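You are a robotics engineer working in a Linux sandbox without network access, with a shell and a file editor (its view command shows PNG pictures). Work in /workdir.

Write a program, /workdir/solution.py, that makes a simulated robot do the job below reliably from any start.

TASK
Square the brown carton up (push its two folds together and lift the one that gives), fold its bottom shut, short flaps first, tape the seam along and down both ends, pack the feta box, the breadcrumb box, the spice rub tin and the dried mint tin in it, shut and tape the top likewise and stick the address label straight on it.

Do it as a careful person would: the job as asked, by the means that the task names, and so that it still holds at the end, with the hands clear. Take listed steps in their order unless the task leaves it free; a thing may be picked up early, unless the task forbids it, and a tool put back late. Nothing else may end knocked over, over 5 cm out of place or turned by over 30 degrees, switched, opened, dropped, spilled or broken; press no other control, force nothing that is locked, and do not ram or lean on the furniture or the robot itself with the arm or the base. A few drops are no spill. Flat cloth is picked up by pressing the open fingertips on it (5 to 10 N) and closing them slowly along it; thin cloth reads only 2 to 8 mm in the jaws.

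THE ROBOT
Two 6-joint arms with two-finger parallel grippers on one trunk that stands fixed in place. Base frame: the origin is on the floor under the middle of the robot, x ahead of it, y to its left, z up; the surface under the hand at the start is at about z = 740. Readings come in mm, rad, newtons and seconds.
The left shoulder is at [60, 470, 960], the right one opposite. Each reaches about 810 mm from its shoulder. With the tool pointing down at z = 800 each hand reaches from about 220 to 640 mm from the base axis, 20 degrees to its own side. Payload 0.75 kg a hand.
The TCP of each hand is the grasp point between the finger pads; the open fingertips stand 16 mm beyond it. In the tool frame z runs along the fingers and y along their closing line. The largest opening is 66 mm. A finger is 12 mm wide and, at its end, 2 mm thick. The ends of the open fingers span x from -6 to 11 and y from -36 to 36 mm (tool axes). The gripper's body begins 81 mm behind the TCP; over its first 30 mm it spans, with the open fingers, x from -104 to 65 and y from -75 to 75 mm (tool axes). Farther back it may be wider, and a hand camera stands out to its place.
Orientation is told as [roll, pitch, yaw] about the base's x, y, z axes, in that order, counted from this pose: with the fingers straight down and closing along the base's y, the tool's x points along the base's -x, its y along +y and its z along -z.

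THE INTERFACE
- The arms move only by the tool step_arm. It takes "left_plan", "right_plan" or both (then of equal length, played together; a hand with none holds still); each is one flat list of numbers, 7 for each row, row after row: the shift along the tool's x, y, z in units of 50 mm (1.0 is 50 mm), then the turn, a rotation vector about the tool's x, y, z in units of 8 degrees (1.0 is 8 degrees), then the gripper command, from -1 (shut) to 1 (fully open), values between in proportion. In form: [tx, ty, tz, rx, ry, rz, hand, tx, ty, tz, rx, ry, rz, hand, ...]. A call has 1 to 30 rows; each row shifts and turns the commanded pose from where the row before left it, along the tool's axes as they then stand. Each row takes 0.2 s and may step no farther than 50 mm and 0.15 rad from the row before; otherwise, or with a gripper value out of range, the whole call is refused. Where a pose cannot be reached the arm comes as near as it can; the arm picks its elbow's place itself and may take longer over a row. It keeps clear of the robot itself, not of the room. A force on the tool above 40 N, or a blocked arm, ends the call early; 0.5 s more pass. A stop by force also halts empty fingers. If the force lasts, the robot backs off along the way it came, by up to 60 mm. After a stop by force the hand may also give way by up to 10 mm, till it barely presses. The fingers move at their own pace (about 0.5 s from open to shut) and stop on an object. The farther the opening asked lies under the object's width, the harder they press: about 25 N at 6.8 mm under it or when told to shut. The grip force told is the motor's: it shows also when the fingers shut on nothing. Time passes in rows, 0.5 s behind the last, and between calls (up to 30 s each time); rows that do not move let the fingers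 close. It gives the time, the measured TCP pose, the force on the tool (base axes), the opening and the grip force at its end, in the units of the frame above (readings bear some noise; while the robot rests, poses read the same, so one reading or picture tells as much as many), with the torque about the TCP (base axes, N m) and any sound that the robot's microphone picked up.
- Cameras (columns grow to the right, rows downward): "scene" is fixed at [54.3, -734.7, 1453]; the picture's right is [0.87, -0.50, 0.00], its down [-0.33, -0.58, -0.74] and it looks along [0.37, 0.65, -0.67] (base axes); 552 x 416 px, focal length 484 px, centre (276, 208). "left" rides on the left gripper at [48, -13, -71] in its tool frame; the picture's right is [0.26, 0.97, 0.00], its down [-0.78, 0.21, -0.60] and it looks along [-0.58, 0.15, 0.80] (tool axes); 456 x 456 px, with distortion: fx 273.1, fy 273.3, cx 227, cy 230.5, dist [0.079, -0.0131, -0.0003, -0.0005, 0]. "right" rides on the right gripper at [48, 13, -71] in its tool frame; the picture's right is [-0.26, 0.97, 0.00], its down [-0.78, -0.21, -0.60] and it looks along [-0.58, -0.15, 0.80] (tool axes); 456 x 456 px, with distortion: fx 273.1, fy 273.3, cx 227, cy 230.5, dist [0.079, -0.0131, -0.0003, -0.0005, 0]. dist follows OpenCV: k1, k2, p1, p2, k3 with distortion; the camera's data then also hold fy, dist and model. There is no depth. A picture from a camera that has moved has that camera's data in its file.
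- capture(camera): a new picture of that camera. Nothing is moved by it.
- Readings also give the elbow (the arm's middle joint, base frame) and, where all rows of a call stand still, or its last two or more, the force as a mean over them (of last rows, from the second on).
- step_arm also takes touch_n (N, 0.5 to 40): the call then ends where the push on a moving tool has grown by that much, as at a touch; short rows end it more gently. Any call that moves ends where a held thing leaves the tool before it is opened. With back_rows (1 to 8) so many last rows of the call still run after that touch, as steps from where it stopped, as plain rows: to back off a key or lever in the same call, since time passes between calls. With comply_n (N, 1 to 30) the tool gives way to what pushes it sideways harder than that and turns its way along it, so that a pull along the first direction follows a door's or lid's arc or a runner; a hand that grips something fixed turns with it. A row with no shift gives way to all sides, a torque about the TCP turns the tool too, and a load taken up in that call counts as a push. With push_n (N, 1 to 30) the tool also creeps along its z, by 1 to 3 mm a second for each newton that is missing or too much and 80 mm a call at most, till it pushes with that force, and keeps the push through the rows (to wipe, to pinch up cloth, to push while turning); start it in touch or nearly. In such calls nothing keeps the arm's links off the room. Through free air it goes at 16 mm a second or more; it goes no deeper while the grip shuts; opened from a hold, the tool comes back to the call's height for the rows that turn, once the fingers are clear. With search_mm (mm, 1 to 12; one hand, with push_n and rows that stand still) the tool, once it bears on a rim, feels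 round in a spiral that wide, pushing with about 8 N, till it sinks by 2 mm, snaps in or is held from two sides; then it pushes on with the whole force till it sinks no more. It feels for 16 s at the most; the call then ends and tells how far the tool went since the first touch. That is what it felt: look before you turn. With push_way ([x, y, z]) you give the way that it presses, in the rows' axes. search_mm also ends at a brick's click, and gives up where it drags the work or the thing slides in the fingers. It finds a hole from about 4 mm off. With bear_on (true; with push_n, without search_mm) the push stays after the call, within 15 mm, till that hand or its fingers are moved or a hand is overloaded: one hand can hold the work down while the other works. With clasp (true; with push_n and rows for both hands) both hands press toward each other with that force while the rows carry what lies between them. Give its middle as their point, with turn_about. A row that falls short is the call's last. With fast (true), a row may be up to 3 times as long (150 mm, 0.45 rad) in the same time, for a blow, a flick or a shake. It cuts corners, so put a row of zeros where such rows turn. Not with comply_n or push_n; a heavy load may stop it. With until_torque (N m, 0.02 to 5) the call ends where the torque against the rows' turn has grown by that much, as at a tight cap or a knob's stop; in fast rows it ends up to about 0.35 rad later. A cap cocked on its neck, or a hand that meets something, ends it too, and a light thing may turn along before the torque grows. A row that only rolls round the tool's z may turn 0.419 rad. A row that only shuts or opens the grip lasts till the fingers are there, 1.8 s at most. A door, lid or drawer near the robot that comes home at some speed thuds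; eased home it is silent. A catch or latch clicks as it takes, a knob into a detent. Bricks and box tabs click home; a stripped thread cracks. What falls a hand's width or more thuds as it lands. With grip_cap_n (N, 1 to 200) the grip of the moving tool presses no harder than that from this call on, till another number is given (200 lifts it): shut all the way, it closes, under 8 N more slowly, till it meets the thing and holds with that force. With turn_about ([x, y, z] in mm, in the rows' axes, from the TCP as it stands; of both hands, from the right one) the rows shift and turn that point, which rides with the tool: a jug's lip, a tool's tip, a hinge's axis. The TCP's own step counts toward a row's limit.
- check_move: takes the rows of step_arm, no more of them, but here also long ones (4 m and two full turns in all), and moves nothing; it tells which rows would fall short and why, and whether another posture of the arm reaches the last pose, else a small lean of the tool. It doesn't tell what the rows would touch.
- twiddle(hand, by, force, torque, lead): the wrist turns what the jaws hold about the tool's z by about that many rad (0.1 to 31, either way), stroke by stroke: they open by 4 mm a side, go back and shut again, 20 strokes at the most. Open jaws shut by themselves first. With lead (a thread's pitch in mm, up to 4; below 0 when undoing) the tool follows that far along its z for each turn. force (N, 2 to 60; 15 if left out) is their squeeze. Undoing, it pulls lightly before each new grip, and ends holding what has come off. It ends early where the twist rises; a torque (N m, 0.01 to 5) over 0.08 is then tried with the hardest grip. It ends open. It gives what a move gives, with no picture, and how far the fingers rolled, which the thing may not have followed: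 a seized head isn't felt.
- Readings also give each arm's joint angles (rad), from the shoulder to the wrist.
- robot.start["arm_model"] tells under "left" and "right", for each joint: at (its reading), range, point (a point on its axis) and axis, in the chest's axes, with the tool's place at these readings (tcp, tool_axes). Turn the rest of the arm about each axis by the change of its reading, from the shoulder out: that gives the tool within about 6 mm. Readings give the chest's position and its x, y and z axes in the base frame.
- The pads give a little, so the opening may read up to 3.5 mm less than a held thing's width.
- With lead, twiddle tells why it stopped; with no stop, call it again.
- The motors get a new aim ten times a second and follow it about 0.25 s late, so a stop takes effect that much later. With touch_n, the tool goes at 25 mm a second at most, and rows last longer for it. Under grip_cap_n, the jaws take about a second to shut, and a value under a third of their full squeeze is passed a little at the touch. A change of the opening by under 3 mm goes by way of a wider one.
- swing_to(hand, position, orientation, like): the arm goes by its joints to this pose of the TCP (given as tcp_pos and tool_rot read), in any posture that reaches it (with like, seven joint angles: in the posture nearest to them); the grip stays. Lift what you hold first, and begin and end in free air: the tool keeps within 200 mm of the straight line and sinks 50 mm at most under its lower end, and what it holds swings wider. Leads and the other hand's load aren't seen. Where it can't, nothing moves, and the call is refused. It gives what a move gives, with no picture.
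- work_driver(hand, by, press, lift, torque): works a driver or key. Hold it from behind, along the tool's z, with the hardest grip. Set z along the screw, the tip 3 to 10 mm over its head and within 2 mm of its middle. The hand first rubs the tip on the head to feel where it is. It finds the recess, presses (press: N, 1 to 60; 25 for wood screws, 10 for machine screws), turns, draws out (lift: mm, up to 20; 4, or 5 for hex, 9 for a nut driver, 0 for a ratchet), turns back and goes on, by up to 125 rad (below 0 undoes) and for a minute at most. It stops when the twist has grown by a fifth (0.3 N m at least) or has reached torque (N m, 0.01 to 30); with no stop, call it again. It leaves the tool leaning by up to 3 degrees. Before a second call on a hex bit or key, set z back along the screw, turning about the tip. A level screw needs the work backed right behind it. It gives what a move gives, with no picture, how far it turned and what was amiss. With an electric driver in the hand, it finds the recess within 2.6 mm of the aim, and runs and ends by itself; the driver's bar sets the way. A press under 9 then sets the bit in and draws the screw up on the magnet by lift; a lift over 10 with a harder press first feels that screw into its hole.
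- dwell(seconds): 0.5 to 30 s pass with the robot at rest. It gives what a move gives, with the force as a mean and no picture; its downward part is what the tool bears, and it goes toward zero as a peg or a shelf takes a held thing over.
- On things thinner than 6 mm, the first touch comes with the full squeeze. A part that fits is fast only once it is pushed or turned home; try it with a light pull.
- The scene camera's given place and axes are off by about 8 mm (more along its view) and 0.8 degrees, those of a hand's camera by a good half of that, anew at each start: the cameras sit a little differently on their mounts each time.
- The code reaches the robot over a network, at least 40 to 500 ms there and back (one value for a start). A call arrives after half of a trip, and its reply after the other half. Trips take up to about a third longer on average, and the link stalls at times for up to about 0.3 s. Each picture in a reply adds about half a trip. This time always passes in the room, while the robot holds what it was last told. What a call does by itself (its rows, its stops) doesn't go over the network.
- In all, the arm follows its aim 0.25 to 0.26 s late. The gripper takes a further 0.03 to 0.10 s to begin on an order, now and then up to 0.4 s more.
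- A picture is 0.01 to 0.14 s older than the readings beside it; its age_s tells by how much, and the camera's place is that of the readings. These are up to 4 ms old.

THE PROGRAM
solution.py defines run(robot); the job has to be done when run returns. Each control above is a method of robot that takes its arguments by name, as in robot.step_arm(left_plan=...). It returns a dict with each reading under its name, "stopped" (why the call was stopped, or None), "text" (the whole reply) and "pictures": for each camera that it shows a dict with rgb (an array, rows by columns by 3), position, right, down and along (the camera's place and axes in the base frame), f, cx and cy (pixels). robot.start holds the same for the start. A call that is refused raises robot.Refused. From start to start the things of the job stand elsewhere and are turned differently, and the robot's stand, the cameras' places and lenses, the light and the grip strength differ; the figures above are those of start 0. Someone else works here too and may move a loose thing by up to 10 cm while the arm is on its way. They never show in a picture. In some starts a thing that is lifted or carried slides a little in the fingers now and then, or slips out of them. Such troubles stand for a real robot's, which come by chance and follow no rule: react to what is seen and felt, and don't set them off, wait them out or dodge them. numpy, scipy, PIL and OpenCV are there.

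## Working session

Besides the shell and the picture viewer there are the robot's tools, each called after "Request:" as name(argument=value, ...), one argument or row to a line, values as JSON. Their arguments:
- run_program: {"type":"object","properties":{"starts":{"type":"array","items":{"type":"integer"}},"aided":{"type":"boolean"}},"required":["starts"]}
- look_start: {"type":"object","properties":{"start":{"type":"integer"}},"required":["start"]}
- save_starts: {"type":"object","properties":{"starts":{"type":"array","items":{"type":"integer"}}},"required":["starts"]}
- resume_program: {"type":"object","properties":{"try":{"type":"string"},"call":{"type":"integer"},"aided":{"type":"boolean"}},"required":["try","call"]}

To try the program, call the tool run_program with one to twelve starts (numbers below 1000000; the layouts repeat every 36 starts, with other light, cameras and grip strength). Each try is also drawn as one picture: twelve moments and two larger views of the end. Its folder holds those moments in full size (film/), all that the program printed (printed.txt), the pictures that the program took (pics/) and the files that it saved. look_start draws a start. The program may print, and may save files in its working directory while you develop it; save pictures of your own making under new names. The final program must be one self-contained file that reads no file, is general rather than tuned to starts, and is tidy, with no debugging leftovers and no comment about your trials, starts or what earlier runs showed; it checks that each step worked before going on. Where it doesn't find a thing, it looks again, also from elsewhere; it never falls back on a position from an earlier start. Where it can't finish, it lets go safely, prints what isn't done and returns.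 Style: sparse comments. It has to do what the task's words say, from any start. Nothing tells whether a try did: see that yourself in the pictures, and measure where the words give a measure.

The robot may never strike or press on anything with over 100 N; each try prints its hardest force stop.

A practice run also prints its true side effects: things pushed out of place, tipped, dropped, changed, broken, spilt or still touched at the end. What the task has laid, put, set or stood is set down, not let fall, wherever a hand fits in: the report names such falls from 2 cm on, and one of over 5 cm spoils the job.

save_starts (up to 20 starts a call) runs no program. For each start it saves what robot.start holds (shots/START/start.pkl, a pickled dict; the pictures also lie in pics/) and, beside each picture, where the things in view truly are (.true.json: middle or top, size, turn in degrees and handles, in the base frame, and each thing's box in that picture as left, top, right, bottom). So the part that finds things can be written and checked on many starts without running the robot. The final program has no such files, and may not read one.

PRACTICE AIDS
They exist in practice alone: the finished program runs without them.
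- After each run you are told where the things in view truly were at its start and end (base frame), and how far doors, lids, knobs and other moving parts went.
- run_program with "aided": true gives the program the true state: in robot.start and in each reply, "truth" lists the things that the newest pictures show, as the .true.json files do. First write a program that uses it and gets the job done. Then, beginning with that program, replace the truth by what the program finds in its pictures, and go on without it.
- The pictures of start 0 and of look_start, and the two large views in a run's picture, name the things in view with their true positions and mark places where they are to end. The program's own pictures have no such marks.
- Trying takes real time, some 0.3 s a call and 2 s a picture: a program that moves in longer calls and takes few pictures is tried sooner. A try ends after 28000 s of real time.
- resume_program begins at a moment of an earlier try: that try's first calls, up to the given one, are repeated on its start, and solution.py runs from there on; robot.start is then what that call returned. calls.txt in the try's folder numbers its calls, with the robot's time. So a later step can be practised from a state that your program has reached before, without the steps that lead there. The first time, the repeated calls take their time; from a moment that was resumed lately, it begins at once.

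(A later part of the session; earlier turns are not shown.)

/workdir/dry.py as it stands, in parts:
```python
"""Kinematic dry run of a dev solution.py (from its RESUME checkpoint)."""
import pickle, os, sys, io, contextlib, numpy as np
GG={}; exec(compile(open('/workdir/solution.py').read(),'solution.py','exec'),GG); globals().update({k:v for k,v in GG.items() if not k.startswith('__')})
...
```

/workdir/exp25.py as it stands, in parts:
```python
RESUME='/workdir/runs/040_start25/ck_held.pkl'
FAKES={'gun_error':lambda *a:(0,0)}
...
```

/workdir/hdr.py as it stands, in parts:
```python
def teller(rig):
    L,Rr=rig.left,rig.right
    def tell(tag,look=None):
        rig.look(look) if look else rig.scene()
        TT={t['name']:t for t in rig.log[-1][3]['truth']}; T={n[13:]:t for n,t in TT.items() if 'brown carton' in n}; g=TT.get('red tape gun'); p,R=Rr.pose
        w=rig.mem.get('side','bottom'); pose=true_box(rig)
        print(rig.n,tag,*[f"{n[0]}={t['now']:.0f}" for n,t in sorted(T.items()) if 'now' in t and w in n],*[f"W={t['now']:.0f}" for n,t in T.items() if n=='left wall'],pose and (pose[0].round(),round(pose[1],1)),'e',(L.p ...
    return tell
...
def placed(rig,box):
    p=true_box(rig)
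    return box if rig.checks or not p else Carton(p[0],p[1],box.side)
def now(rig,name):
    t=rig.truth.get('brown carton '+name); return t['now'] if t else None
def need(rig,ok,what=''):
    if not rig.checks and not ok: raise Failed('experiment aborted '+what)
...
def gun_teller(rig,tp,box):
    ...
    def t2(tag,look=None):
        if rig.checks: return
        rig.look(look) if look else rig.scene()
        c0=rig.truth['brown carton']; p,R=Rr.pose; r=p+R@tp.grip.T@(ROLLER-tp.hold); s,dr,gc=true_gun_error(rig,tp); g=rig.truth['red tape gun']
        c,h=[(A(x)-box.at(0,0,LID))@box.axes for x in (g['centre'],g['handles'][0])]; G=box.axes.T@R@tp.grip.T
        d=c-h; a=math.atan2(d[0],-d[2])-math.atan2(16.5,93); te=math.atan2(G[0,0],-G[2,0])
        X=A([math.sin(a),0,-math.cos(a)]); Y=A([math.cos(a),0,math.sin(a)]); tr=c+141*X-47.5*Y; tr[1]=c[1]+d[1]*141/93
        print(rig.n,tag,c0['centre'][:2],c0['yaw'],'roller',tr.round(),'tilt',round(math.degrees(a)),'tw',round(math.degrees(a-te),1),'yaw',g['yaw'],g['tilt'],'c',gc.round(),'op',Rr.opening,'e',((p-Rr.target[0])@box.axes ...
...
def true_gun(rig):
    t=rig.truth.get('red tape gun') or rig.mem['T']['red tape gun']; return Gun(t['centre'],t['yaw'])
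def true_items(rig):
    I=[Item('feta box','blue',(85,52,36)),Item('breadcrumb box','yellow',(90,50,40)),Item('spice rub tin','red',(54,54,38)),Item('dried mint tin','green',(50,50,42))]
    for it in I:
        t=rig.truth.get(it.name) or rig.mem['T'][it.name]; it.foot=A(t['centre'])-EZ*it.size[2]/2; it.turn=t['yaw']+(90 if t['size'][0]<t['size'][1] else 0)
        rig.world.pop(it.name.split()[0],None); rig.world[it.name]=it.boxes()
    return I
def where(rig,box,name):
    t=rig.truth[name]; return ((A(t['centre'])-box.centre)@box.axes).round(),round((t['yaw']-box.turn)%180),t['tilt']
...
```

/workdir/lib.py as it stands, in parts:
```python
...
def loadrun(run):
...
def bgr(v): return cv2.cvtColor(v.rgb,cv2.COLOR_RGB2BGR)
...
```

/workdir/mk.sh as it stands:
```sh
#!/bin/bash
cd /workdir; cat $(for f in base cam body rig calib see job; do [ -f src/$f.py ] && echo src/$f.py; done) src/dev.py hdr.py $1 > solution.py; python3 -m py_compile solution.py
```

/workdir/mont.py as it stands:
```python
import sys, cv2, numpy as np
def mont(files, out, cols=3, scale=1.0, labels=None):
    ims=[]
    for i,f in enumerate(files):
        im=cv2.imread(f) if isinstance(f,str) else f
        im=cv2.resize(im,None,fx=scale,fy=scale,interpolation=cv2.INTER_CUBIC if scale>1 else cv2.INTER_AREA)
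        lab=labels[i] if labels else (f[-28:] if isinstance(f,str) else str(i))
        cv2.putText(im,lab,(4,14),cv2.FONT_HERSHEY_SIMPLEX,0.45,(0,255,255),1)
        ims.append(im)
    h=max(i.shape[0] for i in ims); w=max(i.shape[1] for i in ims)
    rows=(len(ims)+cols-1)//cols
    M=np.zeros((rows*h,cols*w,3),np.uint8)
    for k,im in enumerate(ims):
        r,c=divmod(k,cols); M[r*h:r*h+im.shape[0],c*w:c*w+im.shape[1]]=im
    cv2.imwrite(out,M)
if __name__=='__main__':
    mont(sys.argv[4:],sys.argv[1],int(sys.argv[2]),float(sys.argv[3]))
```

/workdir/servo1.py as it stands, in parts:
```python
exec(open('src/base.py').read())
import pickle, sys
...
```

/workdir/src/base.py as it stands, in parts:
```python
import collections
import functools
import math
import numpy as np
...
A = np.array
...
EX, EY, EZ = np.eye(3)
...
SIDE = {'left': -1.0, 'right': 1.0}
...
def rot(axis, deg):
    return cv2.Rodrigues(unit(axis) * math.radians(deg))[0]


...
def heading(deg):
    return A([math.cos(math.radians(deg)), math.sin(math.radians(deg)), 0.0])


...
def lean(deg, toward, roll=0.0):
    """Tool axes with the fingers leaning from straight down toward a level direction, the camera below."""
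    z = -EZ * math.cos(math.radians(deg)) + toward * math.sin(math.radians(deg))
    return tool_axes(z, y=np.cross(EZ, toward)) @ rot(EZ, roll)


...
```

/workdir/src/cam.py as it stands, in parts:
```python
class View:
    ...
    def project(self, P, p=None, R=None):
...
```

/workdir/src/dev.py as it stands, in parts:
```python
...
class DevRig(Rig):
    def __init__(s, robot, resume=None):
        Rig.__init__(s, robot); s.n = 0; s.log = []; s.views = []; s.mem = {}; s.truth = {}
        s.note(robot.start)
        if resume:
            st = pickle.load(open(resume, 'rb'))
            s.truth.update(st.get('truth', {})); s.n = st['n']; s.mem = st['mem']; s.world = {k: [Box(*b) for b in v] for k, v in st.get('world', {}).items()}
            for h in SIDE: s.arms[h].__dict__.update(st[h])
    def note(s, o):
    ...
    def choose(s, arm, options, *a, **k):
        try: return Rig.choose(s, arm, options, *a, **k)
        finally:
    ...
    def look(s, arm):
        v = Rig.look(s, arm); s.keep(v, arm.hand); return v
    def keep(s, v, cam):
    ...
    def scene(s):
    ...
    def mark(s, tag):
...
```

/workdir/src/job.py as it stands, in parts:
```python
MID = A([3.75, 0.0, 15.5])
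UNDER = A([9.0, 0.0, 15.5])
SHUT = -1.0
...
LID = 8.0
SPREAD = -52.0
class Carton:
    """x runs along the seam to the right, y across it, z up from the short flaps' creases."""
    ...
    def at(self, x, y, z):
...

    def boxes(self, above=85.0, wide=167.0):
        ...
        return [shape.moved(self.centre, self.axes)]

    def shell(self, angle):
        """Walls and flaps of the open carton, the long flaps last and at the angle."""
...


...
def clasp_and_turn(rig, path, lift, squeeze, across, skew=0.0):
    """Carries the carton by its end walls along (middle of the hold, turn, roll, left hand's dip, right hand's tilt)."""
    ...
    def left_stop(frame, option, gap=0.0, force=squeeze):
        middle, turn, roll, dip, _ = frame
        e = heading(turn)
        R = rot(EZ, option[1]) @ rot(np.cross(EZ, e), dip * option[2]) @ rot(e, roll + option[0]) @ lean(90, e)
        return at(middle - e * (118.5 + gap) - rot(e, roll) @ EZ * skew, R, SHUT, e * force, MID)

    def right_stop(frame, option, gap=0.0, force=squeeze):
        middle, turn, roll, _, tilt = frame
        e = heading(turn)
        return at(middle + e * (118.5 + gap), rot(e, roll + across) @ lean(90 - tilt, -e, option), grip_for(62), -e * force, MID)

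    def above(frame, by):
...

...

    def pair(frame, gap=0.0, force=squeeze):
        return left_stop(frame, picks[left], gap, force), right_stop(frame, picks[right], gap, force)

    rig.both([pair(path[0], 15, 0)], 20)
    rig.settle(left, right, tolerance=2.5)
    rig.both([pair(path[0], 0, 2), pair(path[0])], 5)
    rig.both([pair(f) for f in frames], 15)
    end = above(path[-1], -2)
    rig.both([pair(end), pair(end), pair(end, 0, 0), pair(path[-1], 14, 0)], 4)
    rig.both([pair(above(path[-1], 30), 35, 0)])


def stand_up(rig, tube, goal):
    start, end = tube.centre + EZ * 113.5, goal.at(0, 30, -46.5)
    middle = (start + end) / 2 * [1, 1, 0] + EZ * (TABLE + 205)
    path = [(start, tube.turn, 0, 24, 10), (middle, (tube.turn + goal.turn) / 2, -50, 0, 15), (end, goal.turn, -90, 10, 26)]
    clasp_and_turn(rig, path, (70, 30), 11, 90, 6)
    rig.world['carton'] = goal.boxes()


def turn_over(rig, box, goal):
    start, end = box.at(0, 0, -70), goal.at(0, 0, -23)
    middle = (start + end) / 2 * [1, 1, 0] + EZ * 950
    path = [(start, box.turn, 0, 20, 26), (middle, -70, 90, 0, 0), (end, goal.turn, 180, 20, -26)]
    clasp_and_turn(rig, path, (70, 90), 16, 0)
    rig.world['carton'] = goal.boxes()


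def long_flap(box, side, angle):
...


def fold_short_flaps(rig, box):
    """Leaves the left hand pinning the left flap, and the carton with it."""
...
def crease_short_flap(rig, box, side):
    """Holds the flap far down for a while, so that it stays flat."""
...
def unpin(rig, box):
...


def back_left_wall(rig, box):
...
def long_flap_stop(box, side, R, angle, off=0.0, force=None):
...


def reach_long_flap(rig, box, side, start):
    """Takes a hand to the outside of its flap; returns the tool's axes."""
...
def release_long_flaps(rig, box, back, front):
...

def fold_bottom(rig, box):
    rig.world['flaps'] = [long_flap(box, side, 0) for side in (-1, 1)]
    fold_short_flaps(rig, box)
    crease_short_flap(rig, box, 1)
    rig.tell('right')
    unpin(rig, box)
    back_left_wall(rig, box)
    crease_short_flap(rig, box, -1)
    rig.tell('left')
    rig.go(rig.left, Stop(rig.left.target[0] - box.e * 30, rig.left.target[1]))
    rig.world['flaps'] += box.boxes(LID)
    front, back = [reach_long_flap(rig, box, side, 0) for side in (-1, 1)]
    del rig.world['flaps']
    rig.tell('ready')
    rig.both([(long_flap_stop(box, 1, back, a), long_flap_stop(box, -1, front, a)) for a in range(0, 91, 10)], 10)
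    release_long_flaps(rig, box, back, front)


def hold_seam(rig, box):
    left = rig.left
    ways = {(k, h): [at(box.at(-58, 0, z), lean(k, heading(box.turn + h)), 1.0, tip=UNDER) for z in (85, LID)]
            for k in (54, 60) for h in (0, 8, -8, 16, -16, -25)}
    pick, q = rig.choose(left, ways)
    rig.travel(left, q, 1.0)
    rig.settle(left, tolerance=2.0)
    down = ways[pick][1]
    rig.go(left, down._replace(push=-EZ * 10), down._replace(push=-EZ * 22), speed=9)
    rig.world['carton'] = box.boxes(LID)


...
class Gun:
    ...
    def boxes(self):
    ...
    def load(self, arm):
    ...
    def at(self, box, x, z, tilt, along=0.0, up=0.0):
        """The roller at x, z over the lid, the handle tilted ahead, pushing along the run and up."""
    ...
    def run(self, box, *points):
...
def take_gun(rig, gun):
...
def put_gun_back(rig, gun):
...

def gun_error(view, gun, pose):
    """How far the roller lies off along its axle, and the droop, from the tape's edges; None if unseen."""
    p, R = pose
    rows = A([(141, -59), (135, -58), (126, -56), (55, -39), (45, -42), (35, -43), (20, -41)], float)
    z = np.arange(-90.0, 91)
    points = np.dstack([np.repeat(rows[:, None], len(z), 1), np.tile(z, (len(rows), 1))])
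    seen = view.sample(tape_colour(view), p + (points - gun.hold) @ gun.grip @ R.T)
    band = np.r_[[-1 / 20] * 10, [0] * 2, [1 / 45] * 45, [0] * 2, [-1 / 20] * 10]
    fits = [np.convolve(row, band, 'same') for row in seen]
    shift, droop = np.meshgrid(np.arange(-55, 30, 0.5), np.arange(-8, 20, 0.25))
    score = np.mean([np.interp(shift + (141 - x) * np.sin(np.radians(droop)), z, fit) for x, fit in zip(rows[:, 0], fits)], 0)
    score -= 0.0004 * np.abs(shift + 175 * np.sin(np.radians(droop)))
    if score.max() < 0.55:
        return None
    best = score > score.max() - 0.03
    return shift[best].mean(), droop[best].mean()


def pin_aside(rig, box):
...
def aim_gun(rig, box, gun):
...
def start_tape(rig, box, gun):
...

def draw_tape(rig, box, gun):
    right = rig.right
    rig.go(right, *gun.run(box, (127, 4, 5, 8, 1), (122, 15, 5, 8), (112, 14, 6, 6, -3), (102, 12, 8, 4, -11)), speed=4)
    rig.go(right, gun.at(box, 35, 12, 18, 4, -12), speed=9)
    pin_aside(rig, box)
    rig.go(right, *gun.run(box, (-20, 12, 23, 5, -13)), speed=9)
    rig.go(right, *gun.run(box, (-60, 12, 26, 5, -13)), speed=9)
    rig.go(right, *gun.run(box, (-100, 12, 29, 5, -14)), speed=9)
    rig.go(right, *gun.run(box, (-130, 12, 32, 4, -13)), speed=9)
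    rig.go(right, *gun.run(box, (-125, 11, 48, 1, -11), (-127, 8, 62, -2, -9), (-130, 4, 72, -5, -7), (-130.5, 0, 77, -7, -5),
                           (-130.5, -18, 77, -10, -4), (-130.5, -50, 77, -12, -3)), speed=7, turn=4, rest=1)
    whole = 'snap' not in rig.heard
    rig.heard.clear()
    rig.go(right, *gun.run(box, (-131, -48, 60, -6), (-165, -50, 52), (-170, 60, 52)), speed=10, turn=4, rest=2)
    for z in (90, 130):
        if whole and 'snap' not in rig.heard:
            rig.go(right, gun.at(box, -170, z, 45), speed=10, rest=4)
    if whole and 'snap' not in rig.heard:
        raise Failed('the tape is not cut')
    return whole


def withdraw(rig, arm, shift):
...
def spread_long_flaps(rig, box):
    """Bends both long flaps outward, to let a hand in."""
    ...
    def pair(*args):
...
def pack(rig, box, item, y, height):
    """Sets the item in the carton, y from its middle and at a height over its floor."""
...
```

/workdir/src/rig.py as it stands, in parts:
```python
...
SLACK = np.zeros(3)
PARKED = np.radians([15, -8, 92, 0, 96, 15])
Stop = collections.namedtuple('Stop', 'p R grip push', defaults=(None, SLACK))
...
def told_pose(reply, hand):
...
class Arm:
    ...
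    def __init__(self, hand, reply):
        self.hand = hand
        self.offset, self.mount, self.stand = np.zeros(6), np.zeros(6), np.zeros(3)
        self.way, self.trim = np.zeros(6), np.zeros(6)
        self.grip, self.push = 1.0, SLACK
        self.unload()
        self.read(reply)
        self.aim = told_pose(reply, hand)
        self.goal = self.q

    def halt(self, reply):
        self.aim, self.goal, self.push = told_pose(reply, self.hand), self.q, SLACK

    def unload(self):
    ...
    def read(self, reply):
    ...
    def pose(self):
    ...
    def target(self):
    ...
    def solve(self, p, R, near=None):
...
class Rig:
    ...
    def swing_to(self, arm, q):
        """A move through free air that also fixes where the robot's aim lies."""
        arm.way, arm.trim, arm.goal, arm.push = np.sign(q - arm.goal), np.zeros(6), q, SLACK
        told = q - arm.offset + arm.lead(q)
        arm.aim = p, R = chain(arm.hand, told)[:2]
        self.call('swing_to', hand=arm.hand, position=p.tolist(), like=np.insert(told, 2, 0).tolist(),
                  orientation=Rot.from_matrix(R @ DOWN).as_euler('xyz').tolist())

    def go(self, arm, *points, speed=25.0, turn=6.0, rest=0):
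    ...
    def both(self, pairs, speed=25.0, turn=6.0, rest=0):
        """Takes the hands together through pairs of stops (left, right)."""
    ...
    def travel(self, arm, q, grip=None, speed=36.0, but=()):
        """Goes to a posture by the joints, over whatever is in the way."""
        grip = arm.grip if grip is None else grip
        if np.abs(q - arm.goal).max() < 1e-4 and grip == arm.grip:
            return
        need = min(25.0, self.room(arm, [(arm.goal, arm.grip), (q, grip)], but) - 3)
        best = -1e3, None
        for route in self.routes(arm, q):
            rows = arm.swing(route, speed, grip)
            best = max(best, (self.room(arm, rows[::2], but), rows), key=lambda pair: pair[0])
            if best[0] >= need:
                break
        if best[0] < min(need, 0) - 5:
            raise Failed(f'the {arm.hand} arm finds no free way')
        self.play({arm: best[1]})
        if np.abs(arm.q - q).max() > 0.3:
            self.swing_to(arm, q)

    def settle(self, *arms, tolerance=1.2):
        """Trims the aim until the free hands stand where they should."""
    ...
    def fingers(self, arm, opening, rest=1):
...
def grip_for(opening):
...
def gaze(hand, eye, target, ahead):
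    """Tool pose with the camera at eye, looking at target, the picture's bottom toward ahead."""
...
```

View /workdir/runs/055_start25/film.png

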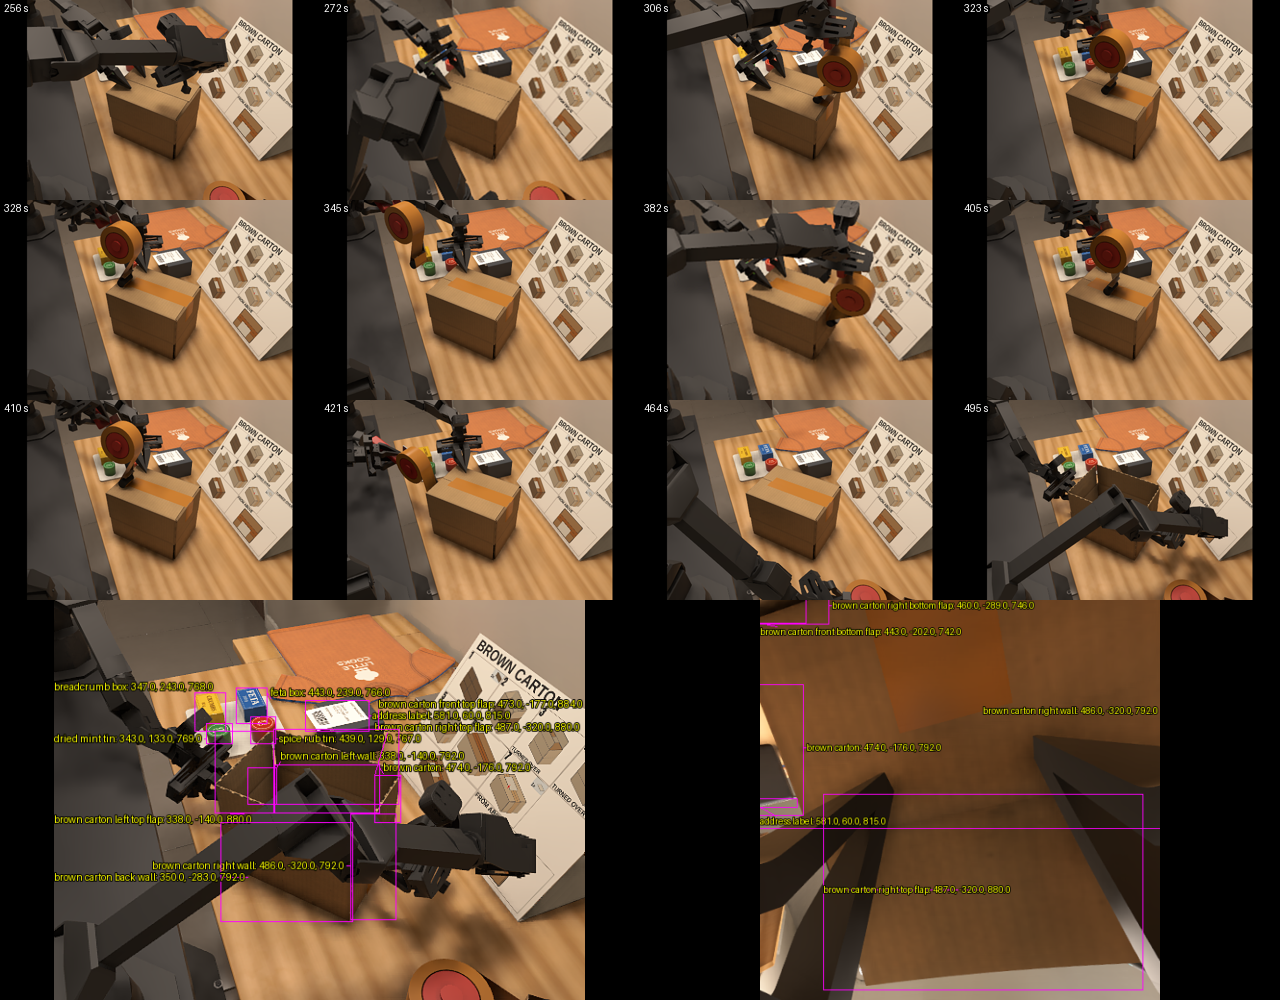

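```bash
cd /workdir
cat lib.py; cat src/calib.py; python3 - <<'E'
import json,glob
t=json.load(open(glob.glob('/workdir/shots/25/pics/*scene.true.json')[0]))
print(type(t)); 
for x in (t if isinstance(t,list) else t['things']):
    if 'label' in x['name']: print(x)
E
```

```text
import os, pickle, sys
for f in ('base','cam','body','rig','calib','see','job'):
    if os.path.exists(f'/workdir/src/{f}.py'): exec(compile(open(f'/workdir/src/{f}.py').read(),f'/workdir/src/{f}.py','exec'))
from mont import mont
np.set_printoptions(suppress=True, linewidth=170, precision=2)
import glob
def rundir(run): return sorted(glob.glob(f'/workdir/runs/{run}*'))[0]
def mkarm(d):
    a=Arm.__new__(Arm); a.stand=np.zeros(3); a.tip=TIP; a.__dict__.update(d); return a
def loadrun(run):
    L=pickle.load(open(rundir(run)+'/log.pkl','rb')); V=[]; last=L['log'][-1][4]
    arms={h:mkarm(last[h]) for h in SIDE}
    for e in L['views']:
        v=View.__new__(View); v.__dict__.update(e['view']); v.n=e['n']; v.cam=e['cam']; v.truth={t['name']:t for t in e['truth'] or []}; v.arms={h:mkarm(e['arms'][h]) for h in SIDE}
        for h in SIDE: v.arms[h].offset=arms[h].offset; v.arms[h].stand=arms[h].stand
        if v.cam!='scene': v.arm=arms[v.cam]; v.p,v.R=v.arm.camera(v.shot)
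        V.append(v)
    return L['log'],V,arms
def bgr(v): return cv2.cvtColor(v.rgb,cv2.COLOR_RGB2BGR)
def draw(im,v,P,col=(0,255,0),closed=True,k=1):
    P=A(P,float); Q=np.vstack([np.linspace(a,b,8) for a,b in zip(P,np.roll(P,-1,0))][:None if closed else -1])
    if (((Q-v.p)@v.R[:,2])<10).any(): return
    cv2.polylines(im,[(((v.project(Q)+.5)*k-.5)*16).astype(np.int32)],False,col,1,cv2.LINE_AA,4)
def outline(t):
    s=A(t['size']); c=A(t['centre'])
    if 'tin' in t['name']: a=np.linspace(0,2*np.pi,24); P=np.column_stack([np.cos(a)*s[0]/2,np.sin(a)*s[0]/2,np.full(24,s[2]/2)])
    else: P=A([[-1,-1,1],[1,-1,1],[1,1,1],[-1,1,1]])*s/2
    return P@rot(EZ,t['yaw']).T+c
def flat_outline(T):
    t=T['brown carton']; return A([[-115,-131,10],[275,-131,10],[275,131,10],[-115,131,10]])@rot(EZ,t['yaw']).T+t['centre']
def upright(im,v): return im if v.cam=='scene' else cv2.rotate(im,cv2.ROTATE_180)
def sheet(run,out='v/a.png',cols=4,scale=.8,ns=None):
    log,V,arms=loadrun(run); V=[v for v in V if ns is None or v.n in ns]
    mont([upright(bgr(v),v) for v in V],out,cols,scale,[f'{v.n} {v.cam}' for v in V])

def zoom(run,point,ns=None,out='v/a.png',cols=4,k=3,w=60,h=45,cam='scene'):
    log,V,arms=loadrun(run); ims=[]; names=[]
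    for v in V:
        if v.cam==cam and (ns is None or v.n in ns):
            u=v.project(point).astype(int); im=np.pad(bgr(v),((200,200),(200,200),(0,0)))[u[1]+200-h:u[1]+200+h,u[0]+200-w:u[0]+200+w]
            ims.append(cv2.resize(im,None,fx=k,fy=k,interpolation=cv2.INTER_CUBIC)); names.append(str(v.n))
    mont(ims,out,cols,1,names)
ERROR_SPREAD = np.r_[np.radians([1.2, 0.4, 0.5, 2.5, 1.5, 3.0]), [4.0] * 3, np.radians([0.45] * 3), [1.0, 1.0, 2.0]]


def finger_mask(view):
    """255 where the open fingers leave the picture free."""
    dark = (cv2.blur(view.rgb, (3, 3)).max(2) < 75).astype(np.uint8)
    dark[:150] = 0
    dark = cv2.morphologyEx(dark, cv2.MORPH_OPEN, np.ones((9, 9)))
    _, parts = cv2.connectedComponents(dark)
    border = np.unique(np.r_[parts[:, 0], parts[:, -1], parts[-1]])
    return np.where(np.isin(parts, border[border > 0]), 0, 255).astype(np.uint8)


TOPS = {'blue': 784.0, 'yellow': 788.0, 'red': 786.0, 'green': 790.0, 'white': 815.0}


def colours(view):
    hue, sat, val = cv2.split(cv2.cvtColor(cv2.blur(view.rgb, (2, 2)), cv2.COLOR_RGB2HSV).astype(int))
    lit = val > 50
    return {'white': (sat < 45) & (val > 170),
            'blue': lit & (hue > 98) & (hue < 125) & (sat > 80),
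            'yellow': lit & (hue >= 20) & (hue < 32) & (sat > 150),
            'red': lit & ((hue < 6) | (hue > 172)) & (sat > 110),
            'green': lit & (hue > 45) & (hue < 85) & (sat > 70)}


def level_features(view):
    """SIFT features of the picture as laid onto the level of the goods."""
    scale, level, corner = 0.9, 775.0, A([220.0, -700.0])
    grid = np.stack(np.meshgrid(np.arange(620), np.arange(1330)), -1) * scale + corner
    P = np.dstack([grid, np.full(grid.shape[:2], level)])
    uv = view.project(P).astype(np.float32)
    flat = cv2.remap(cv2.cvtColor(view.rgb, cv2.COLOR_RGB2GRAY), uv, None, cv2.INTER_CUBIC)
    free = cv2.remap(finger_mask(view), uv, None, cv2.INTER_NEAREST)
    free[((P - view.p) @ view.R[:, 2] < 50) | (np.linalg.norm(P - view.p, axis=2) > 620)] = 0
    keys, codes = cv2.SIFT_create(1500, contrastThreshold=0.015).detectAndCompute(flat, cv2.erode(free, np.ones((17, 17))))
    if len(keys) < 10:
        return None
    xy = A([k.pt for k in keys]) * scale + corner
    rays = (np.column_stack([xy, np.full(len(xy), level)]) - view.p) @ view.R
    at = np.clip(view.project(np.column_stack([xy, np.full(len(xy), level)])).astype(int), 0, view.w - 1)
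    height = np.full(len(xy), np.nan)
    for name, mask in colours(view).items():
        if name in TOPS:
            height[cv2.blur(mask.astype(np.float32), (15, 15))[at[:, 1], at[:, 0]] > 0.35] = TOPS[name]
    return dict(xy=xy, height=height, seen=rays[:, :2] / rays[:, 2:], codes=codes, angle=A([k.angle for k in keys]))


def feature_tracks(features):
    parent = {}

    def root(a):
        while parent.setdefault(a, a) != a:
            a = parent[a]
        return a

    matcher = cv2.BFMatcher()
    for i, a in enumerate(features):
        for j, b in enumerate(features[:i]):
            if a is None or b is None:
                continue
            pairs = A([(m.queryIdx, m.trainIdx) for m, n in matcher.knnMatch(a['codes'], b['codes'], 2)
                       if m.distance < 0.75 * n.distance], int).reshape(-1, 2)
            near = np.linalg.norm(a['xy'][pairs[:, 0]] - b['xy'][pairs[:, 1]], axis=1) < 120
            upright = np.abs((a['angle'][pairs[:, 0]] - b['angle'][pairs[:, 1]] + 180) % 360 - 180) < 25
            pairs = pairs[near & upright]
            if len(pairs) < 12:
                continue
            _, good = cv2.findEssentialMat(a['seen'][pairs[:, 0]], b['seen'][pairs[:, 1]], np.eye(3), cv2.RANSAC, 0.99, 0.004)
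            if good is not None and good.sum() >= 10:
                for m, n in pairs[good.ravel() > 0]:
                    parent[root((i, m))] = root((j, n))
    groups = {}
    for key in list(parent):
        groups.setdefault(root(key), []).append(key)
    return [g for g in groups.values() if len({i for i, _ in g}) == len(g) > 1]


def camera_jacobian(view):
    """How the camera's place and turn change with the arm's 15 errors."""
    _, R, P, axes = chain(view.arm.hand, view.shot[0] + view.arm.offset)
    J = np.zeros((6, 15))
    J[:3, :6], J[3:, :6] = np.cross(axes, view.p - view.arm.stand - P).T, axes.T
    J[:3, 6:9] = J[3:, 9:12] = R
    J[:3, 12:] = np.eye(3)
    return J


def adjust(arms, views, features):
    """Fits joint offsets and camera mounts to the features; returns the errors' covariance."""
    tracks = feature_tracks(features)
    if len(tracks) < 30:
        return np.diag(np.tile(ERROR_SPREAD, 2) ** 2)
    cam = A([i for g in tracks for i, _ in g])
    point = A([k for k, g in enumerate(tracks) for _ in g])
    seen = A([features[i]['seen'][m] for g in tracks for i, m in g])
    X = A([[*np.mean([features[i]['xy'][m] for i, m in g], 0), 770.0] for g in tracks])
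    height = A([np.median([features[i]['height'][m] for i, m in g]) for g in tracks])
    prior = np.tile(ERROR_SPREAD, 2) ** -2.0
    for scale in (30, 20, 10, 6, 4, 3, 2, 1.5, 1, 1, 0.7, 0.7, 0.6, 0.6):
        JV = np.zeros((len(views), 6, 30))
        for k, view in enumerate(views):
            first = 15 * arms.index(view.arm)
            JV[k, :, first:first + 15] = camera_jacobian(view)
        R, w = A([v.R for v in views])[cam], X[point] - A([v.p for v in views])[cam]
        Y = np.einsum('nij,ni->nj', R, w)
        Y[:, 2] = np.maximum(Y[:, 2], 30)
        miss = (Y[:, :2] / Y[:, 2:] - seen) * 273
        JX = np.zeros((len(cam), 2, 3))
        JX[:, 0, 0] = JX[:, 1, 1] = 1 / Y[:, 2]
        JX[:, :, 2] = -Y[:, :2] / Y[:, 2:] ** 2
        weight = 2 / np.sqrt(1 + (miss ** 2).sum(1) / scale ** 2)
        JX = 273 * weight[:, None, None] * JX @ R.transpose(0, 2, 1)
        JE = np.concatenate([-JX, np.cross(JX, w[:, None])], 2) @ JV[cam]
        miss *= weight[:, None]
        V, W, g = np.tile(np.eye(3) * 1e-4, (len(X), 1, 1)), np.zeros((len(X), 30, 3)), np.zeros((len(X), 3))
        np.add.at(V, point, JX.transpose(0, 2, 1) @ JX)
        np.add.at(W, point, JE.transpose(0, 2, 1) @ JX)
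        np.add.at(g, point, np.einsum('nij,ni->nj', JX, miss))
        if scale < 3:
            above = np.nan_to_num(X[:, 2] - height, nan=1e3)
            firm = 1.5 / (1 + (above / (3 * scale)) ** 2) ** 2
            V[:, 2, 2] += firm
            g[:, 2] += firm * above
        Vi = np.linalg.inv(V)
        errors = np.concatenate([np.r_[a.offset, a.mount, a.stand] for a in arms])
        H = np.einsum('nia,nib->ab', JE, JE) - np.einsum('nak,nbk->ab', W @ Vi, W) + np.diag(prior)
        step = -np.linalg.solve(H, np.einsum('nia,ni->a', JE, miss) - np.einsum('nak,nk->a', W @ Vi, g) + prior * errors)
        X -= np.einsum('nij,nj->ni', Vi, g + np.einsum('nak,a->nk', W, step))
        for arm, e in zip(arms, (errors + step).reshape(2, 15)):
            arm.goal = arm.goal + e[:6] - arm.offset
            arm.offset, arm.mount, arm.stand = e[:6], e[6:12], e[12:]
        for view in views:
            view.p, view.R = view.arm.camera(view.shot)
    return np.linalg.inv(H)


SURVEY = {'left': [[36, 42, 50, 27, 95, 50], [19, 11, 94, 38, 62, 94], [43, 15, 95, 27, 37, 122],
                   [30, -31, 143, 61, 26, 66], [13, 35, 68, 44, 108, -9], [75, 0, 112, -40, 88, -19]],
          'right': [[27, 37, 57, 52, 84, 67], [39, 17, 79, 23, 47, 136], [62, 50, 33, 2, 63, 136],
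                    [58, 23, 90, 44, 25, 50], [58, 38, 48, -25, 73, -81], [72, 45, 46, -34, 111, -21]]}


def calibrate(rig):
    """The hands look at the table from many postures; that tells where they truly are."""
    views = []
    rig.swing_to(rig.right, PARKED)
    rig.swing_to(rig.left, np.radians(SURVEY['left'][0]))
    for arm in (rig.left, rig.right):
        for k, posture in enumerate(SURVEY[arm.hand]):
            plans = {arm: arm.swing([np.radians(posture)], speed=42)}
            if k == 0 and arm is rig.right:
                plans[rig.left] = rig.left.swing([PARKED], speed=42)
                plans[arm] = arm.wait(4) + plans[arm]
            rig.play(plans, rest=1)
            views.append(rig.look(arm))
    spread = adjust([rig.left, rig.right], views, [level_features(v) for v in views])
    rig.spread = spread
    return views
<class 'dict'>
{'name': 'address label', 'centre': [581.0, 60.0, 815.0], 'size': [76.0, 114.0, 0.0], 'yaw': -90.0, 'tilt': 0, 'foot_top_z': [814.0, 816.0], 'box': [261, 104, 327, 136]}
{'name': 'label feeder', 'centre': [607.0, 60.0, 777.0], 'size': [120.0, 118.0, 75.0], 'yaw': -90.0, 'tilt': 0, 'foot_top_z': [740.0, 815.0], 'box': [270, 98, 344, 168]}
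```

```bash
cd /workdir; ls runs/008*; python3 - <<'E'
from lib import *
log,V,arms=loadrun('008_start25')
ims=[];names=[]
for v in V:
    if v.cam=='scene': continue
    P=A([570,60,810.]); u=v.project(P)
    if (P-v.p)@v.R[:,2]>50 and (u>40).all() and (u<416).all():
        u=u.astype(int); im=np.pad(bgr(v),((200,200),(200,200),(0,0)))[u[1]+200-75:u[1]+200+75,u[0]+200-75:u[0]+200+75]
        ims.append(cv2.rotate(cv2.resize(im,None,fx=2.4,fy=2.4,interpolation=cv2.INTER_CUBIC),cv2.ROTATE_180)); names.append(f'{v.n} {v.cam} {v.p.round()}')
s=cv2.imread('start0/pics/000_scene.png'); print(s.shape)
mont(ims[:6],'v/a.png',3,1,names)
E
```

```text
runs/008_start22:
calls.txt
ck_cal.pkl
ck_folds.pkl
film
film.png
log.pkl
pics
printed.txt
solution.py

runs/008_start25:
calls.txt
ck_cal.pkl
ck_folds.pkl
film
film.png
log.pkl
pics
printed.txt
solution.py
(416, 552, 3)
```

View /workdir/v/a.png

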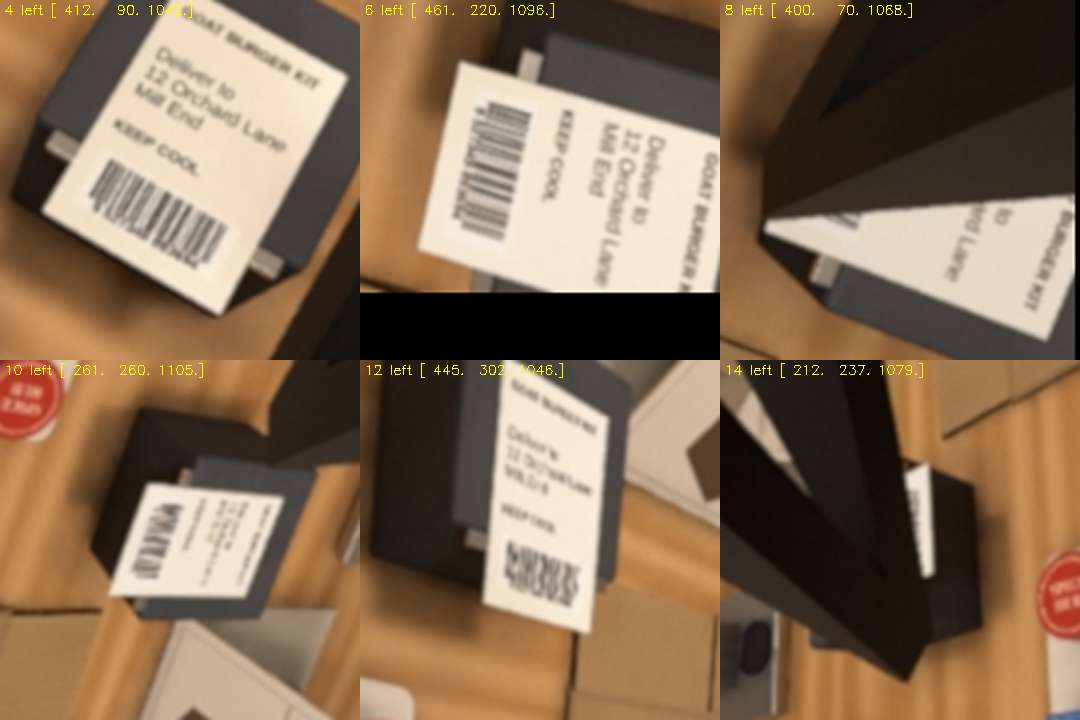

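```bash
cd /workdir; python3 - <<'E'
import re
s=open('src/job.py').read()
s=s.replace("""        return at(middle - e * (118.5 + gap) - rot(e, roll) @ EZ * skew, R, SHUT, e * force, MID)
""","""        return at(middle - e * (118.5 + gap + 5 * abs(R[:, 0] @ e)) - rot(e, roll) @ EZ * skew, R, SHUT, e * force, MID)
""")
s=s.replace("""        return at(middle + e * (118.5 + gap), rot(e, roll + across) @ lean(90 - tilt, -e, option), grip_for(62), -e * force, MID)
""","""        R = rot(e, roll + across) @ lean(90 - tilt, -e, option)
        return at(middle + e * (118.5 + gap + 5 * abs(R[:, 0] @ e)), R, grip_for(62), -e * force, MID)
""")
s=s.replace("""    end = above(path[-1], -2)
    rig.both([pair(end), pair(end), pair(end, 0, 0), pair(path[-1], 14, 0)], 4)
""","""    with contextlib.suppress(Stopped):
        rig.both([pair(path[-1], 0, squeeze * 0.7), pair(above(path[-1], -2), 0, 4)], 4)
    rig.both([pair(path[-1], 14, 0)], 4)
""")
s=s.replace("clasp_and_turn(rig, path, (70, 30), 11, 90, 6)","clasp_and_turn(rig, path, (70, 30), 12, 90, 6)").replace("clasp_and_turn(rig, path, (70, 90), 16, 0)","clasp_and_turn(rig, path, (70, 90), 15, 0)")
a=s.index("def fold_bottom"); b=s.index("def hold_seam")
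s=s[:a]+'''def fold_flaps(rig, box, start):
    """Short flaps first; the long ones begin at the angle start."""
    rig.world['carton'], rig.world['flaps'] = box.boxes(), [long_flap(box, side, start) for side in (-1, 1)]
    fold_short_flaps(rig, box)
    crease_short_flap(rig, box, 1)
    rig.tell('right')
    unpin(rig, box)
    back_left_wall(rig, box)
    crease_short_flap(rig, box, -1)
    rig.tell('left')
    rig.go(rig.left, Stop(rig.left.target[0] - box.e * 30, rig.left.target[1]))
    rig.world['flaps'] += box.boxes(LID)
    front, back = [reach_long_flap(rig, box, side, start) for side in (-1, 1)]
    del rig.world['flaps']
    rig.tell('ready')
    rig.both([(long_flap_stop(box, 1, back, a), long_flap_stop(box, -1, front, a)) for a in np.linspace(start, 90, 12)], 10)
    release_long_flaps(rig, box, back, front)


'''+s[b:]
a=s.index("def draw_tape"); b=s.index("    whole = 'snap' not in rig.heard")
s=s[:a]+'''def draw_tape(rig, box, gun):
    """Over the near edge, along the seam and down the far end; tells whether the strip is in one piece."""
    right = rig.right
    rig.go(right, *gun.run(box, (127, 4, 5, 8, 1), (122, 15, 5, 8), (112, 14, 6, 6, -3), (102, 12, 8, 4, -11)), speed=4)
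    rig.go(right, gun.at(box, 35, 12, 12, 4, -11), speed=9)
    pin_aside(rig, box)
    rig.go(right, *gun.run(box, (-50, 12, 15, 4, -11), (-100, 12, 18, 3, -9)), speed=9)
    level = right.pose[0][2] - right.target[0][2]
    for x in range(-113, -145, -5):
        rig.go(right, gun.at(box, x, 12, 19, 3, -9), speed=5)
        if right.pose[0][2] - right.target[0][2] < level - 6:
            break
    rig.go(right, *gun.run(box, (-131, 3, 30, -1, -7), (-130.5, -2, 50, -5, -5), (-130.5, -4, 75, -7, -4),
                           (-130.5, -18, 77, -10, -4), (-130.5, -50, 77, -12, -3)), speed=7, turn=4, rest=1)
'''+s[b:]
s+='''

def take_label(rig, middle, ahead):
    """Pinches the end that stands out of the feeder and peels the label off; returns the hand's roll."""
    left = rig.left

    def stop(roll, k, along, up, opening):
        return at(middle + ahead * (along - 57) + EZ * up, lean(k, ahead, roll), grip_for(opening), tip=MID)

    ways = {(roll, k): [stop(roll, k, -45, 25, 32), stop(roll, k, -15, -2, 32), stop(roll, k, 16, -2, 32), stop(roll, k, 10, 110, 0)]
            for k in (72, 64, 56) for roll in (90, -90)}
    (roll, k), q = rig.choose(left, ways, ('feeder', 'label', 'address', 'arm'))
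    rig.travel(left, q, grip_for(32))
    rig.go(left, stop(roll, k, -15, -2, 32), speed=15)
    rig.settle(left)
    rig.go(left, stop(roll, k, 16, -2, 32), speed=8)
    rig.settle(left)
    rig.tell('around')
    rig.fingers(left, 0)
    rig.tell('pinched')
    for along, up in ((14, 15), (10, 45), (10, 80), (0, 120)):
        rig.go(left, stop(roll, k, along, up, 0), speed=6)
        rig.tell(f'peel{up}')
    return roll
'''
open('src/job.py','w').write(s)
b=open('src/base.py').read()
if 'contextlib' not in b: open('src/base.py','w').write(b.replace("import collections\n","import collections\nimport contextlib\n"))
r=open('src/rig.py').read()
r=r.replace("""        self.aim = told_pose(reply, hand)
        self.goal = self.q

    def halt(self, reply):
        self.aim, self.goal, self.push = told_pose(reply, self.hand), self.q, SLACK
""","""        self.halt(reply)

    def halt(self, reply):
        self.aim, self.goal, self.push, self.synced = told_pose(reply, self.hand), self.q, SLACK, False
""")
r=r.replace("""arm.way, arm.trim, arm.goal, arm.push = np.sign(q - arm.goal), np.zeros(6), q, SLACK
""","""arm.way, arm.trim, arm.goal, arm.push, arm.synced = np.sign(q - arm.goal), np.zeros(6), q, SLACK, True
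""")
r=r.replace("if np.abs(arm.q - q).max() > 0.3:","if not arm.synced or np.abs(arm.q - q).max() > 0.3:")
open('src/rig.py','w').write(r)
d=open('src/dev.py').read()
d=d.replace("for h in SIDE: s.arms[h].__dict__.update(st[h])","for h in SIDE: s.arms[h].__dict__.update({'synced':True,**st[h]})")
open('src/dev.py','w').write(d)
E
cat > exp26.py <<'E'
RESUME='/workdir/runs/040_start25/ck_held.pkl'
FAKES={'gun_error':lambda *a:(0,0)}
def tape(rig,box,gun,tell):
    global FAKE_OPEN
    L,Rr=rig.left,rig.right; FAKE_OPEN=21
    take_gun(rig,gun)
    for k in range(2):
        aim_gun(rig,box,gun); start_tape(rig,box,gun); t2=gun_teller(rig,gun,box); go=rig.go
        def spy(arm,*a,**k):
            go(arm,*a,**k)
            if arm is Rr: t2('')
        rig.go=spy
        try: whole=draw_tape(rig,box,gun)
        finally: rig.go=go
        withdraw(rig,L,EZ*60-box.e*30); rig.travel(L,PARKED,1.)
        if whole or k or rig.checks: break
        rig.travel(Rr,Rr.solve(*gun.at(box,155,45,5)[:2]),speed=24); tell('again'); box=placed(rig,box); hold_seam(rig,box)
    put_gun_back(rig,gun); tell('put')
def label_test(rig,box,lay):
    global FAKE_OPEN
    L,Rr=rig.left,rig.right; FAKE_OPEN=0; t=rig.mem['T']['address label']; mid,ahead=A(t['centre']),heading(t['yaw']+90)
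    def lt(tag):
        rig.look(Rr); t=rig.truth['address label']; print(rig.n,tag,t['centre'],t['yaw'],t['tilt'],t['foot_top_z'],rig.truth['label feeder']['centre'],'tip',(L.pose[0]+L.pose[1]@MID).round(),'op',L.opening,'F',L.force.round())
    def watch(target,eyes):
        ways={i:[Stop(*gaze('right',e,target,a),1.)]*2 for i,(e,a) in enumerate((e,a) for e in eyes for a in (EZ,-EZ,EX,-EX))}
        rig.travel(Rr,rig.choose(Rr,ways,())[1],1.)
    rig.travel(L,PARKED); watch(mid+EZ*30,[mid+A([x,y,z]) for y in (-260,-300,-340) for z in (150,200) for x in (-60,-120)])
    rig.tell=lt; roll=take_label(rig,mid,ahead); rig.scene(); rig.mark('label')
    if not lay: return
    rig.travel(Rr,PARKED); watch(box.at(0,0,40),[box.at(x,y,z) for y in (-230,-200) for z in (110,160) for x in (60,120)])
    def stop(k,x,z,op=0): return at(box.at(x,0,LID+z),lean(k,box.e,roll),grip_for(op),tip=MID)
    k,q=rig.choose(L,{k:[stop(k,-41,130),stop(k,-41,5),stop(k,-90,25)] for k in (66,72,50,44)})
    rig.travel(L,q,speed=24)
    for z in (130,70,40,20,6):
        rig.go(L,stop(k,-41,z),speed=8); rig.settle(L,tolerance=2.); lt(f'z{z}'); print(where(rig,box,'address label'))
    def press(h,x,z,op,f=0): return at(box.at(x,0,LID+z),lean(18,heading(box.turn+h)),grip_for(op),-EZ*f,UNDER)
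    h,q=rig.choose(Rr,{h:[press(h,40,40,40),press(h,40,0,40),press(h,-48,0,40)] for h in (180,)})
    rig.travel(Rr,q,grip_for(40)); rig.settle(Rr,tolerance=2.)
    rig.go(Rr,press(h,10,20,40),press(h,10,0,40,8),press(h,48,0,40,8),press(h,48,12,40),press(h,0,12,40),press(h,0,0,40,8),speed=8); lt('pressed')
    rig.go(L,stop(k,-41,8,10),rest=2); rig.scene(); rig.go(L,stop(k,-75,10,10),stop(k,-130,45,10),speed=6); lt('out'); rig.scene(); rig.travel(L,PARKED,but=['carton'])
    rig.go(Rr,press(h,-52,0,40,8),press(h,-52,15,40),press(h,0,15,0),press(h,0,0,0,8),press(h,-52,0,0,8),press(h,-52,15,0),press(h,0,15,0),press(h,0,0,0,8),press(h,50,0,0,8),press(h,50,60,0),speed=10)
    rig.go(Rr,press(h,40,130,66)); lt('done'); print(where(rig,box,'address label')); rig.travel(Rr,PARKED); rig.scene()
def experiment(rig):
    global FAKE_OPEN
    L,Rr=rig.left,rig.right; box=Carton(*rig.mem['box']); gun=true_gun(rig); rig.tell=tell=teller(rig); lay=False
    try:
        tape(rig,box,gun,tell); box=placed(rig,box); keep(rig,box,'taped')
        goal=Carton([415,-225],-50,'top')
        turn_over(rig,box,goal); rig.mem['side']='top'; tell('over'); box=placed(rig,goal); keep(rig,box,'over')
        I=true_items(rig); FAKE_OPEN=51
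        spread_long_flaps(rig,box); tell('spread'); box=placed(rig,box); rig.world['carton']=box.shell(SPREAD); keep(rig,box,'spread')
        for it,y,h in zip(I,(-32,-32,49,49),(0,36,0,38)):
            pack(rig,box,it,y,h); tell(it.name,Rr); box=placed(rig,box); print(where(rig,box,it.name))
        for it in I: del rig.world[it.name]
        rig.scene(); keep(rig,box,'packed'); FAKE_OPEN=0
        fold_flaps(rig,box,SPREAD); tell('folded'); box=placed(rig,box); hold_seam(rig,box); tell('held'); keep(rig,box,'held2')
        need(rig,now(rig,'front top flap')>80 and now(rig,'back top flap')>80)
        tape(rig,box,true_gun(rig),tell); box=placed(rig,box); keep(rig,box,'taped2'); lay=True
    except Failed as e:
        if rig.checks: raise
        traceback.print_exc(file=sys.stdout,limit=4); rig.scene()
        if L.load or Rr.load: return
        for a in (L,Rr): withdraw(rig,a,EZ*90)
    label_test(rig,box,lay)
E
./mk.sh exp26.py && time python3 dry.py
```

```text
dry ok 411 calls 640 sPICK take_gun right 13 0
CHK 127 n=3 take_gun r:gun=7@2
CHK 128 n=5 take_gun r:gun=6@0 r:table=9@4
CHK 129 n=1 take_gun r:gun=-12@0 r:table=9@0
PICK aim_gun right 25 0
PICK pin_aside left 15 (62, -46)
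PICK put_gun_back right 13 0
CHK 160 n=6 put_gun_back r:table=0@5
CHK 161 n=1 put_gun_back r:table=9@0
CHK 162 n=1 put_gun_back r:table=9@0
PICK clasp_and_turn left 20 (180, 0, 1)
CHK 166 n=26 clasp_and_turn l:sing=2@18
PICK clasp_and_turn right 4 180
CHK 170 n=55 clasp_and_turn r:lim=6@38
PICK spread_long_flaps left 7 (52, -20)
CHK 176 n=10 spread_long_flaps l:sing=8@4
PICK spread_long_flaps right 44 (20, 180)
CHK 177 n=11 spread_long_flaps r:lim=6@2
PICK pick_up left 18 0
CHK 187 n=4 pick_up l:feta box=7@2
CHK 188 n=1 pick_up l:feta box=-18@0
PICK set_down left 25 0
CHK 192 n=3 set_down l:table=-1@2
PICK pick_up right 11 0
CHK 196 n=19 pick_up r:reach=4@14
CHK 198 n=4 pick_up r:feta box=7@2
CHK 199 n=1 pick_up r:feta box=-18@0
PICK set_down right 40 0
CHK 206 n=3 set_down r:table=7@2
PICK pick_up left 22 0
CHK 213 n=4 pick_up l:breadcrumb box=8@2
CHK 214 n=1 pick_up l:breadcrumb box=-18@0
PICK set_down left 25 0
CHK 218 n=3 set_down l:table=-1@2
PICK pick_up right 18 0
CHK 224 n=4 pick_up r:breadcrumb box=8@2
CHK 225 n=1 pick_up r:breadcrumb box=-18@0
PICK set_down right 12 0
CHK 232 n=3 set_down r:feta box=-1@2
PICK pick_up left 20 0
CHK 239 n=4 pick_up l:spice rub tin=6@2
CHK 240 n=1 pick_up l:spice rub tin=-18@0
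PICK set_down left 25 0
CHK 244 n=3 set_down l:table=-1@2
PICK pick_up right 26 0
CHK 250 n=4 pick_up r:spice rub tin=6@2
CHK 251 n=1 pick_up r:spice rub tin=-19@0
PICK set_down right 2 0
CHK 257 n=4 set_down r:breadcrumb box=2@3
CHK 258 n=3 set_down r:breadcrumb box=-1@2 r:table=7@2
CHK 259 n=1 set_down r:breadcrumb box=8@0
CHK 260 n=13 set_down r:breadcrumb box=8@0
PICK pick_up left 24 0
CHK 265 n=4 pick_up l:dried mint tin=8@2
CHK 266 n=1 pick_up l:dried mint tin=-18@0
PICK set_down left 26 0
CHK 270 n=3 set_down l:table=-1@2
PICK pick_up right 24 0
CHK 276 n=4 pick_up r:dried mint tin=8@2
CHK 277 n=1 pick_up r:dried mint tin=-17@0
PICK set_down right 10 0
CHK 284 n=3 set_down r:spice rub tin=-1@2
PICK fold_short_flaps left 17 (58, 10, 0)
PICK fold_short_flaps right 30 (44, 156, 30)
PICK crease_short_flap right 37 45
PICK back_left_wall left 13 (90, -15)
CHK 302 n=16 back_left_wall l:sing=1@4
PICK crease_short_flap right 8 45
CHK 305 n=30 crease_short_flap r:sing=5@16
CHK 306 n=12 crease_short_flap hands=7@11
PICK reach_long_flap right 33 (48, 163)
CHK 312 n=31 reach_long_flap r:sing=4@16
CHK 314 n=2 reach_long_flap r:flaps=3@1
PICK reach_long_flap left 13 (56, -24)
CHK 315 n=17 reach_long_flap l:sing=0@8
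CHK 316 n=2 reach_long_flap l:flaps=6@1
PICK hold_seam left 15 (54, 0)
PICK take_gun right 13 0
CHK 328 n=3 take_gun r:gun=7@2
CHK 329 n=5 take_gun r:gun=6@0 r:table=9@4
CHK 330 n=1 take_gun r:gun=-12@0 r:table=9@0
PICK aim_gun right 10 0
PICK pin_aside left 10 (62, -46)
PICK put_gun_back right 13 0
CHK 361 n=6 put_gun_back r:table=0@5
CHK 362 n=1 put_gun_back r:table=9@0
CHK 363 n=1 put_gun_back r:table=9@0
PICK watch right 32 0
PICK take_label left 16 (90, 72)
CHK 373 n=1 take_label l:address=1@0 l:label=7@0
CHK 375 n=3 take_label l:address=0@0
PICK watch right 32 0
PICK label_test left 13 66
PICK label_test right 42 180

real	0m4.580s
user	0m4.654s
sys	0m0.104s
```

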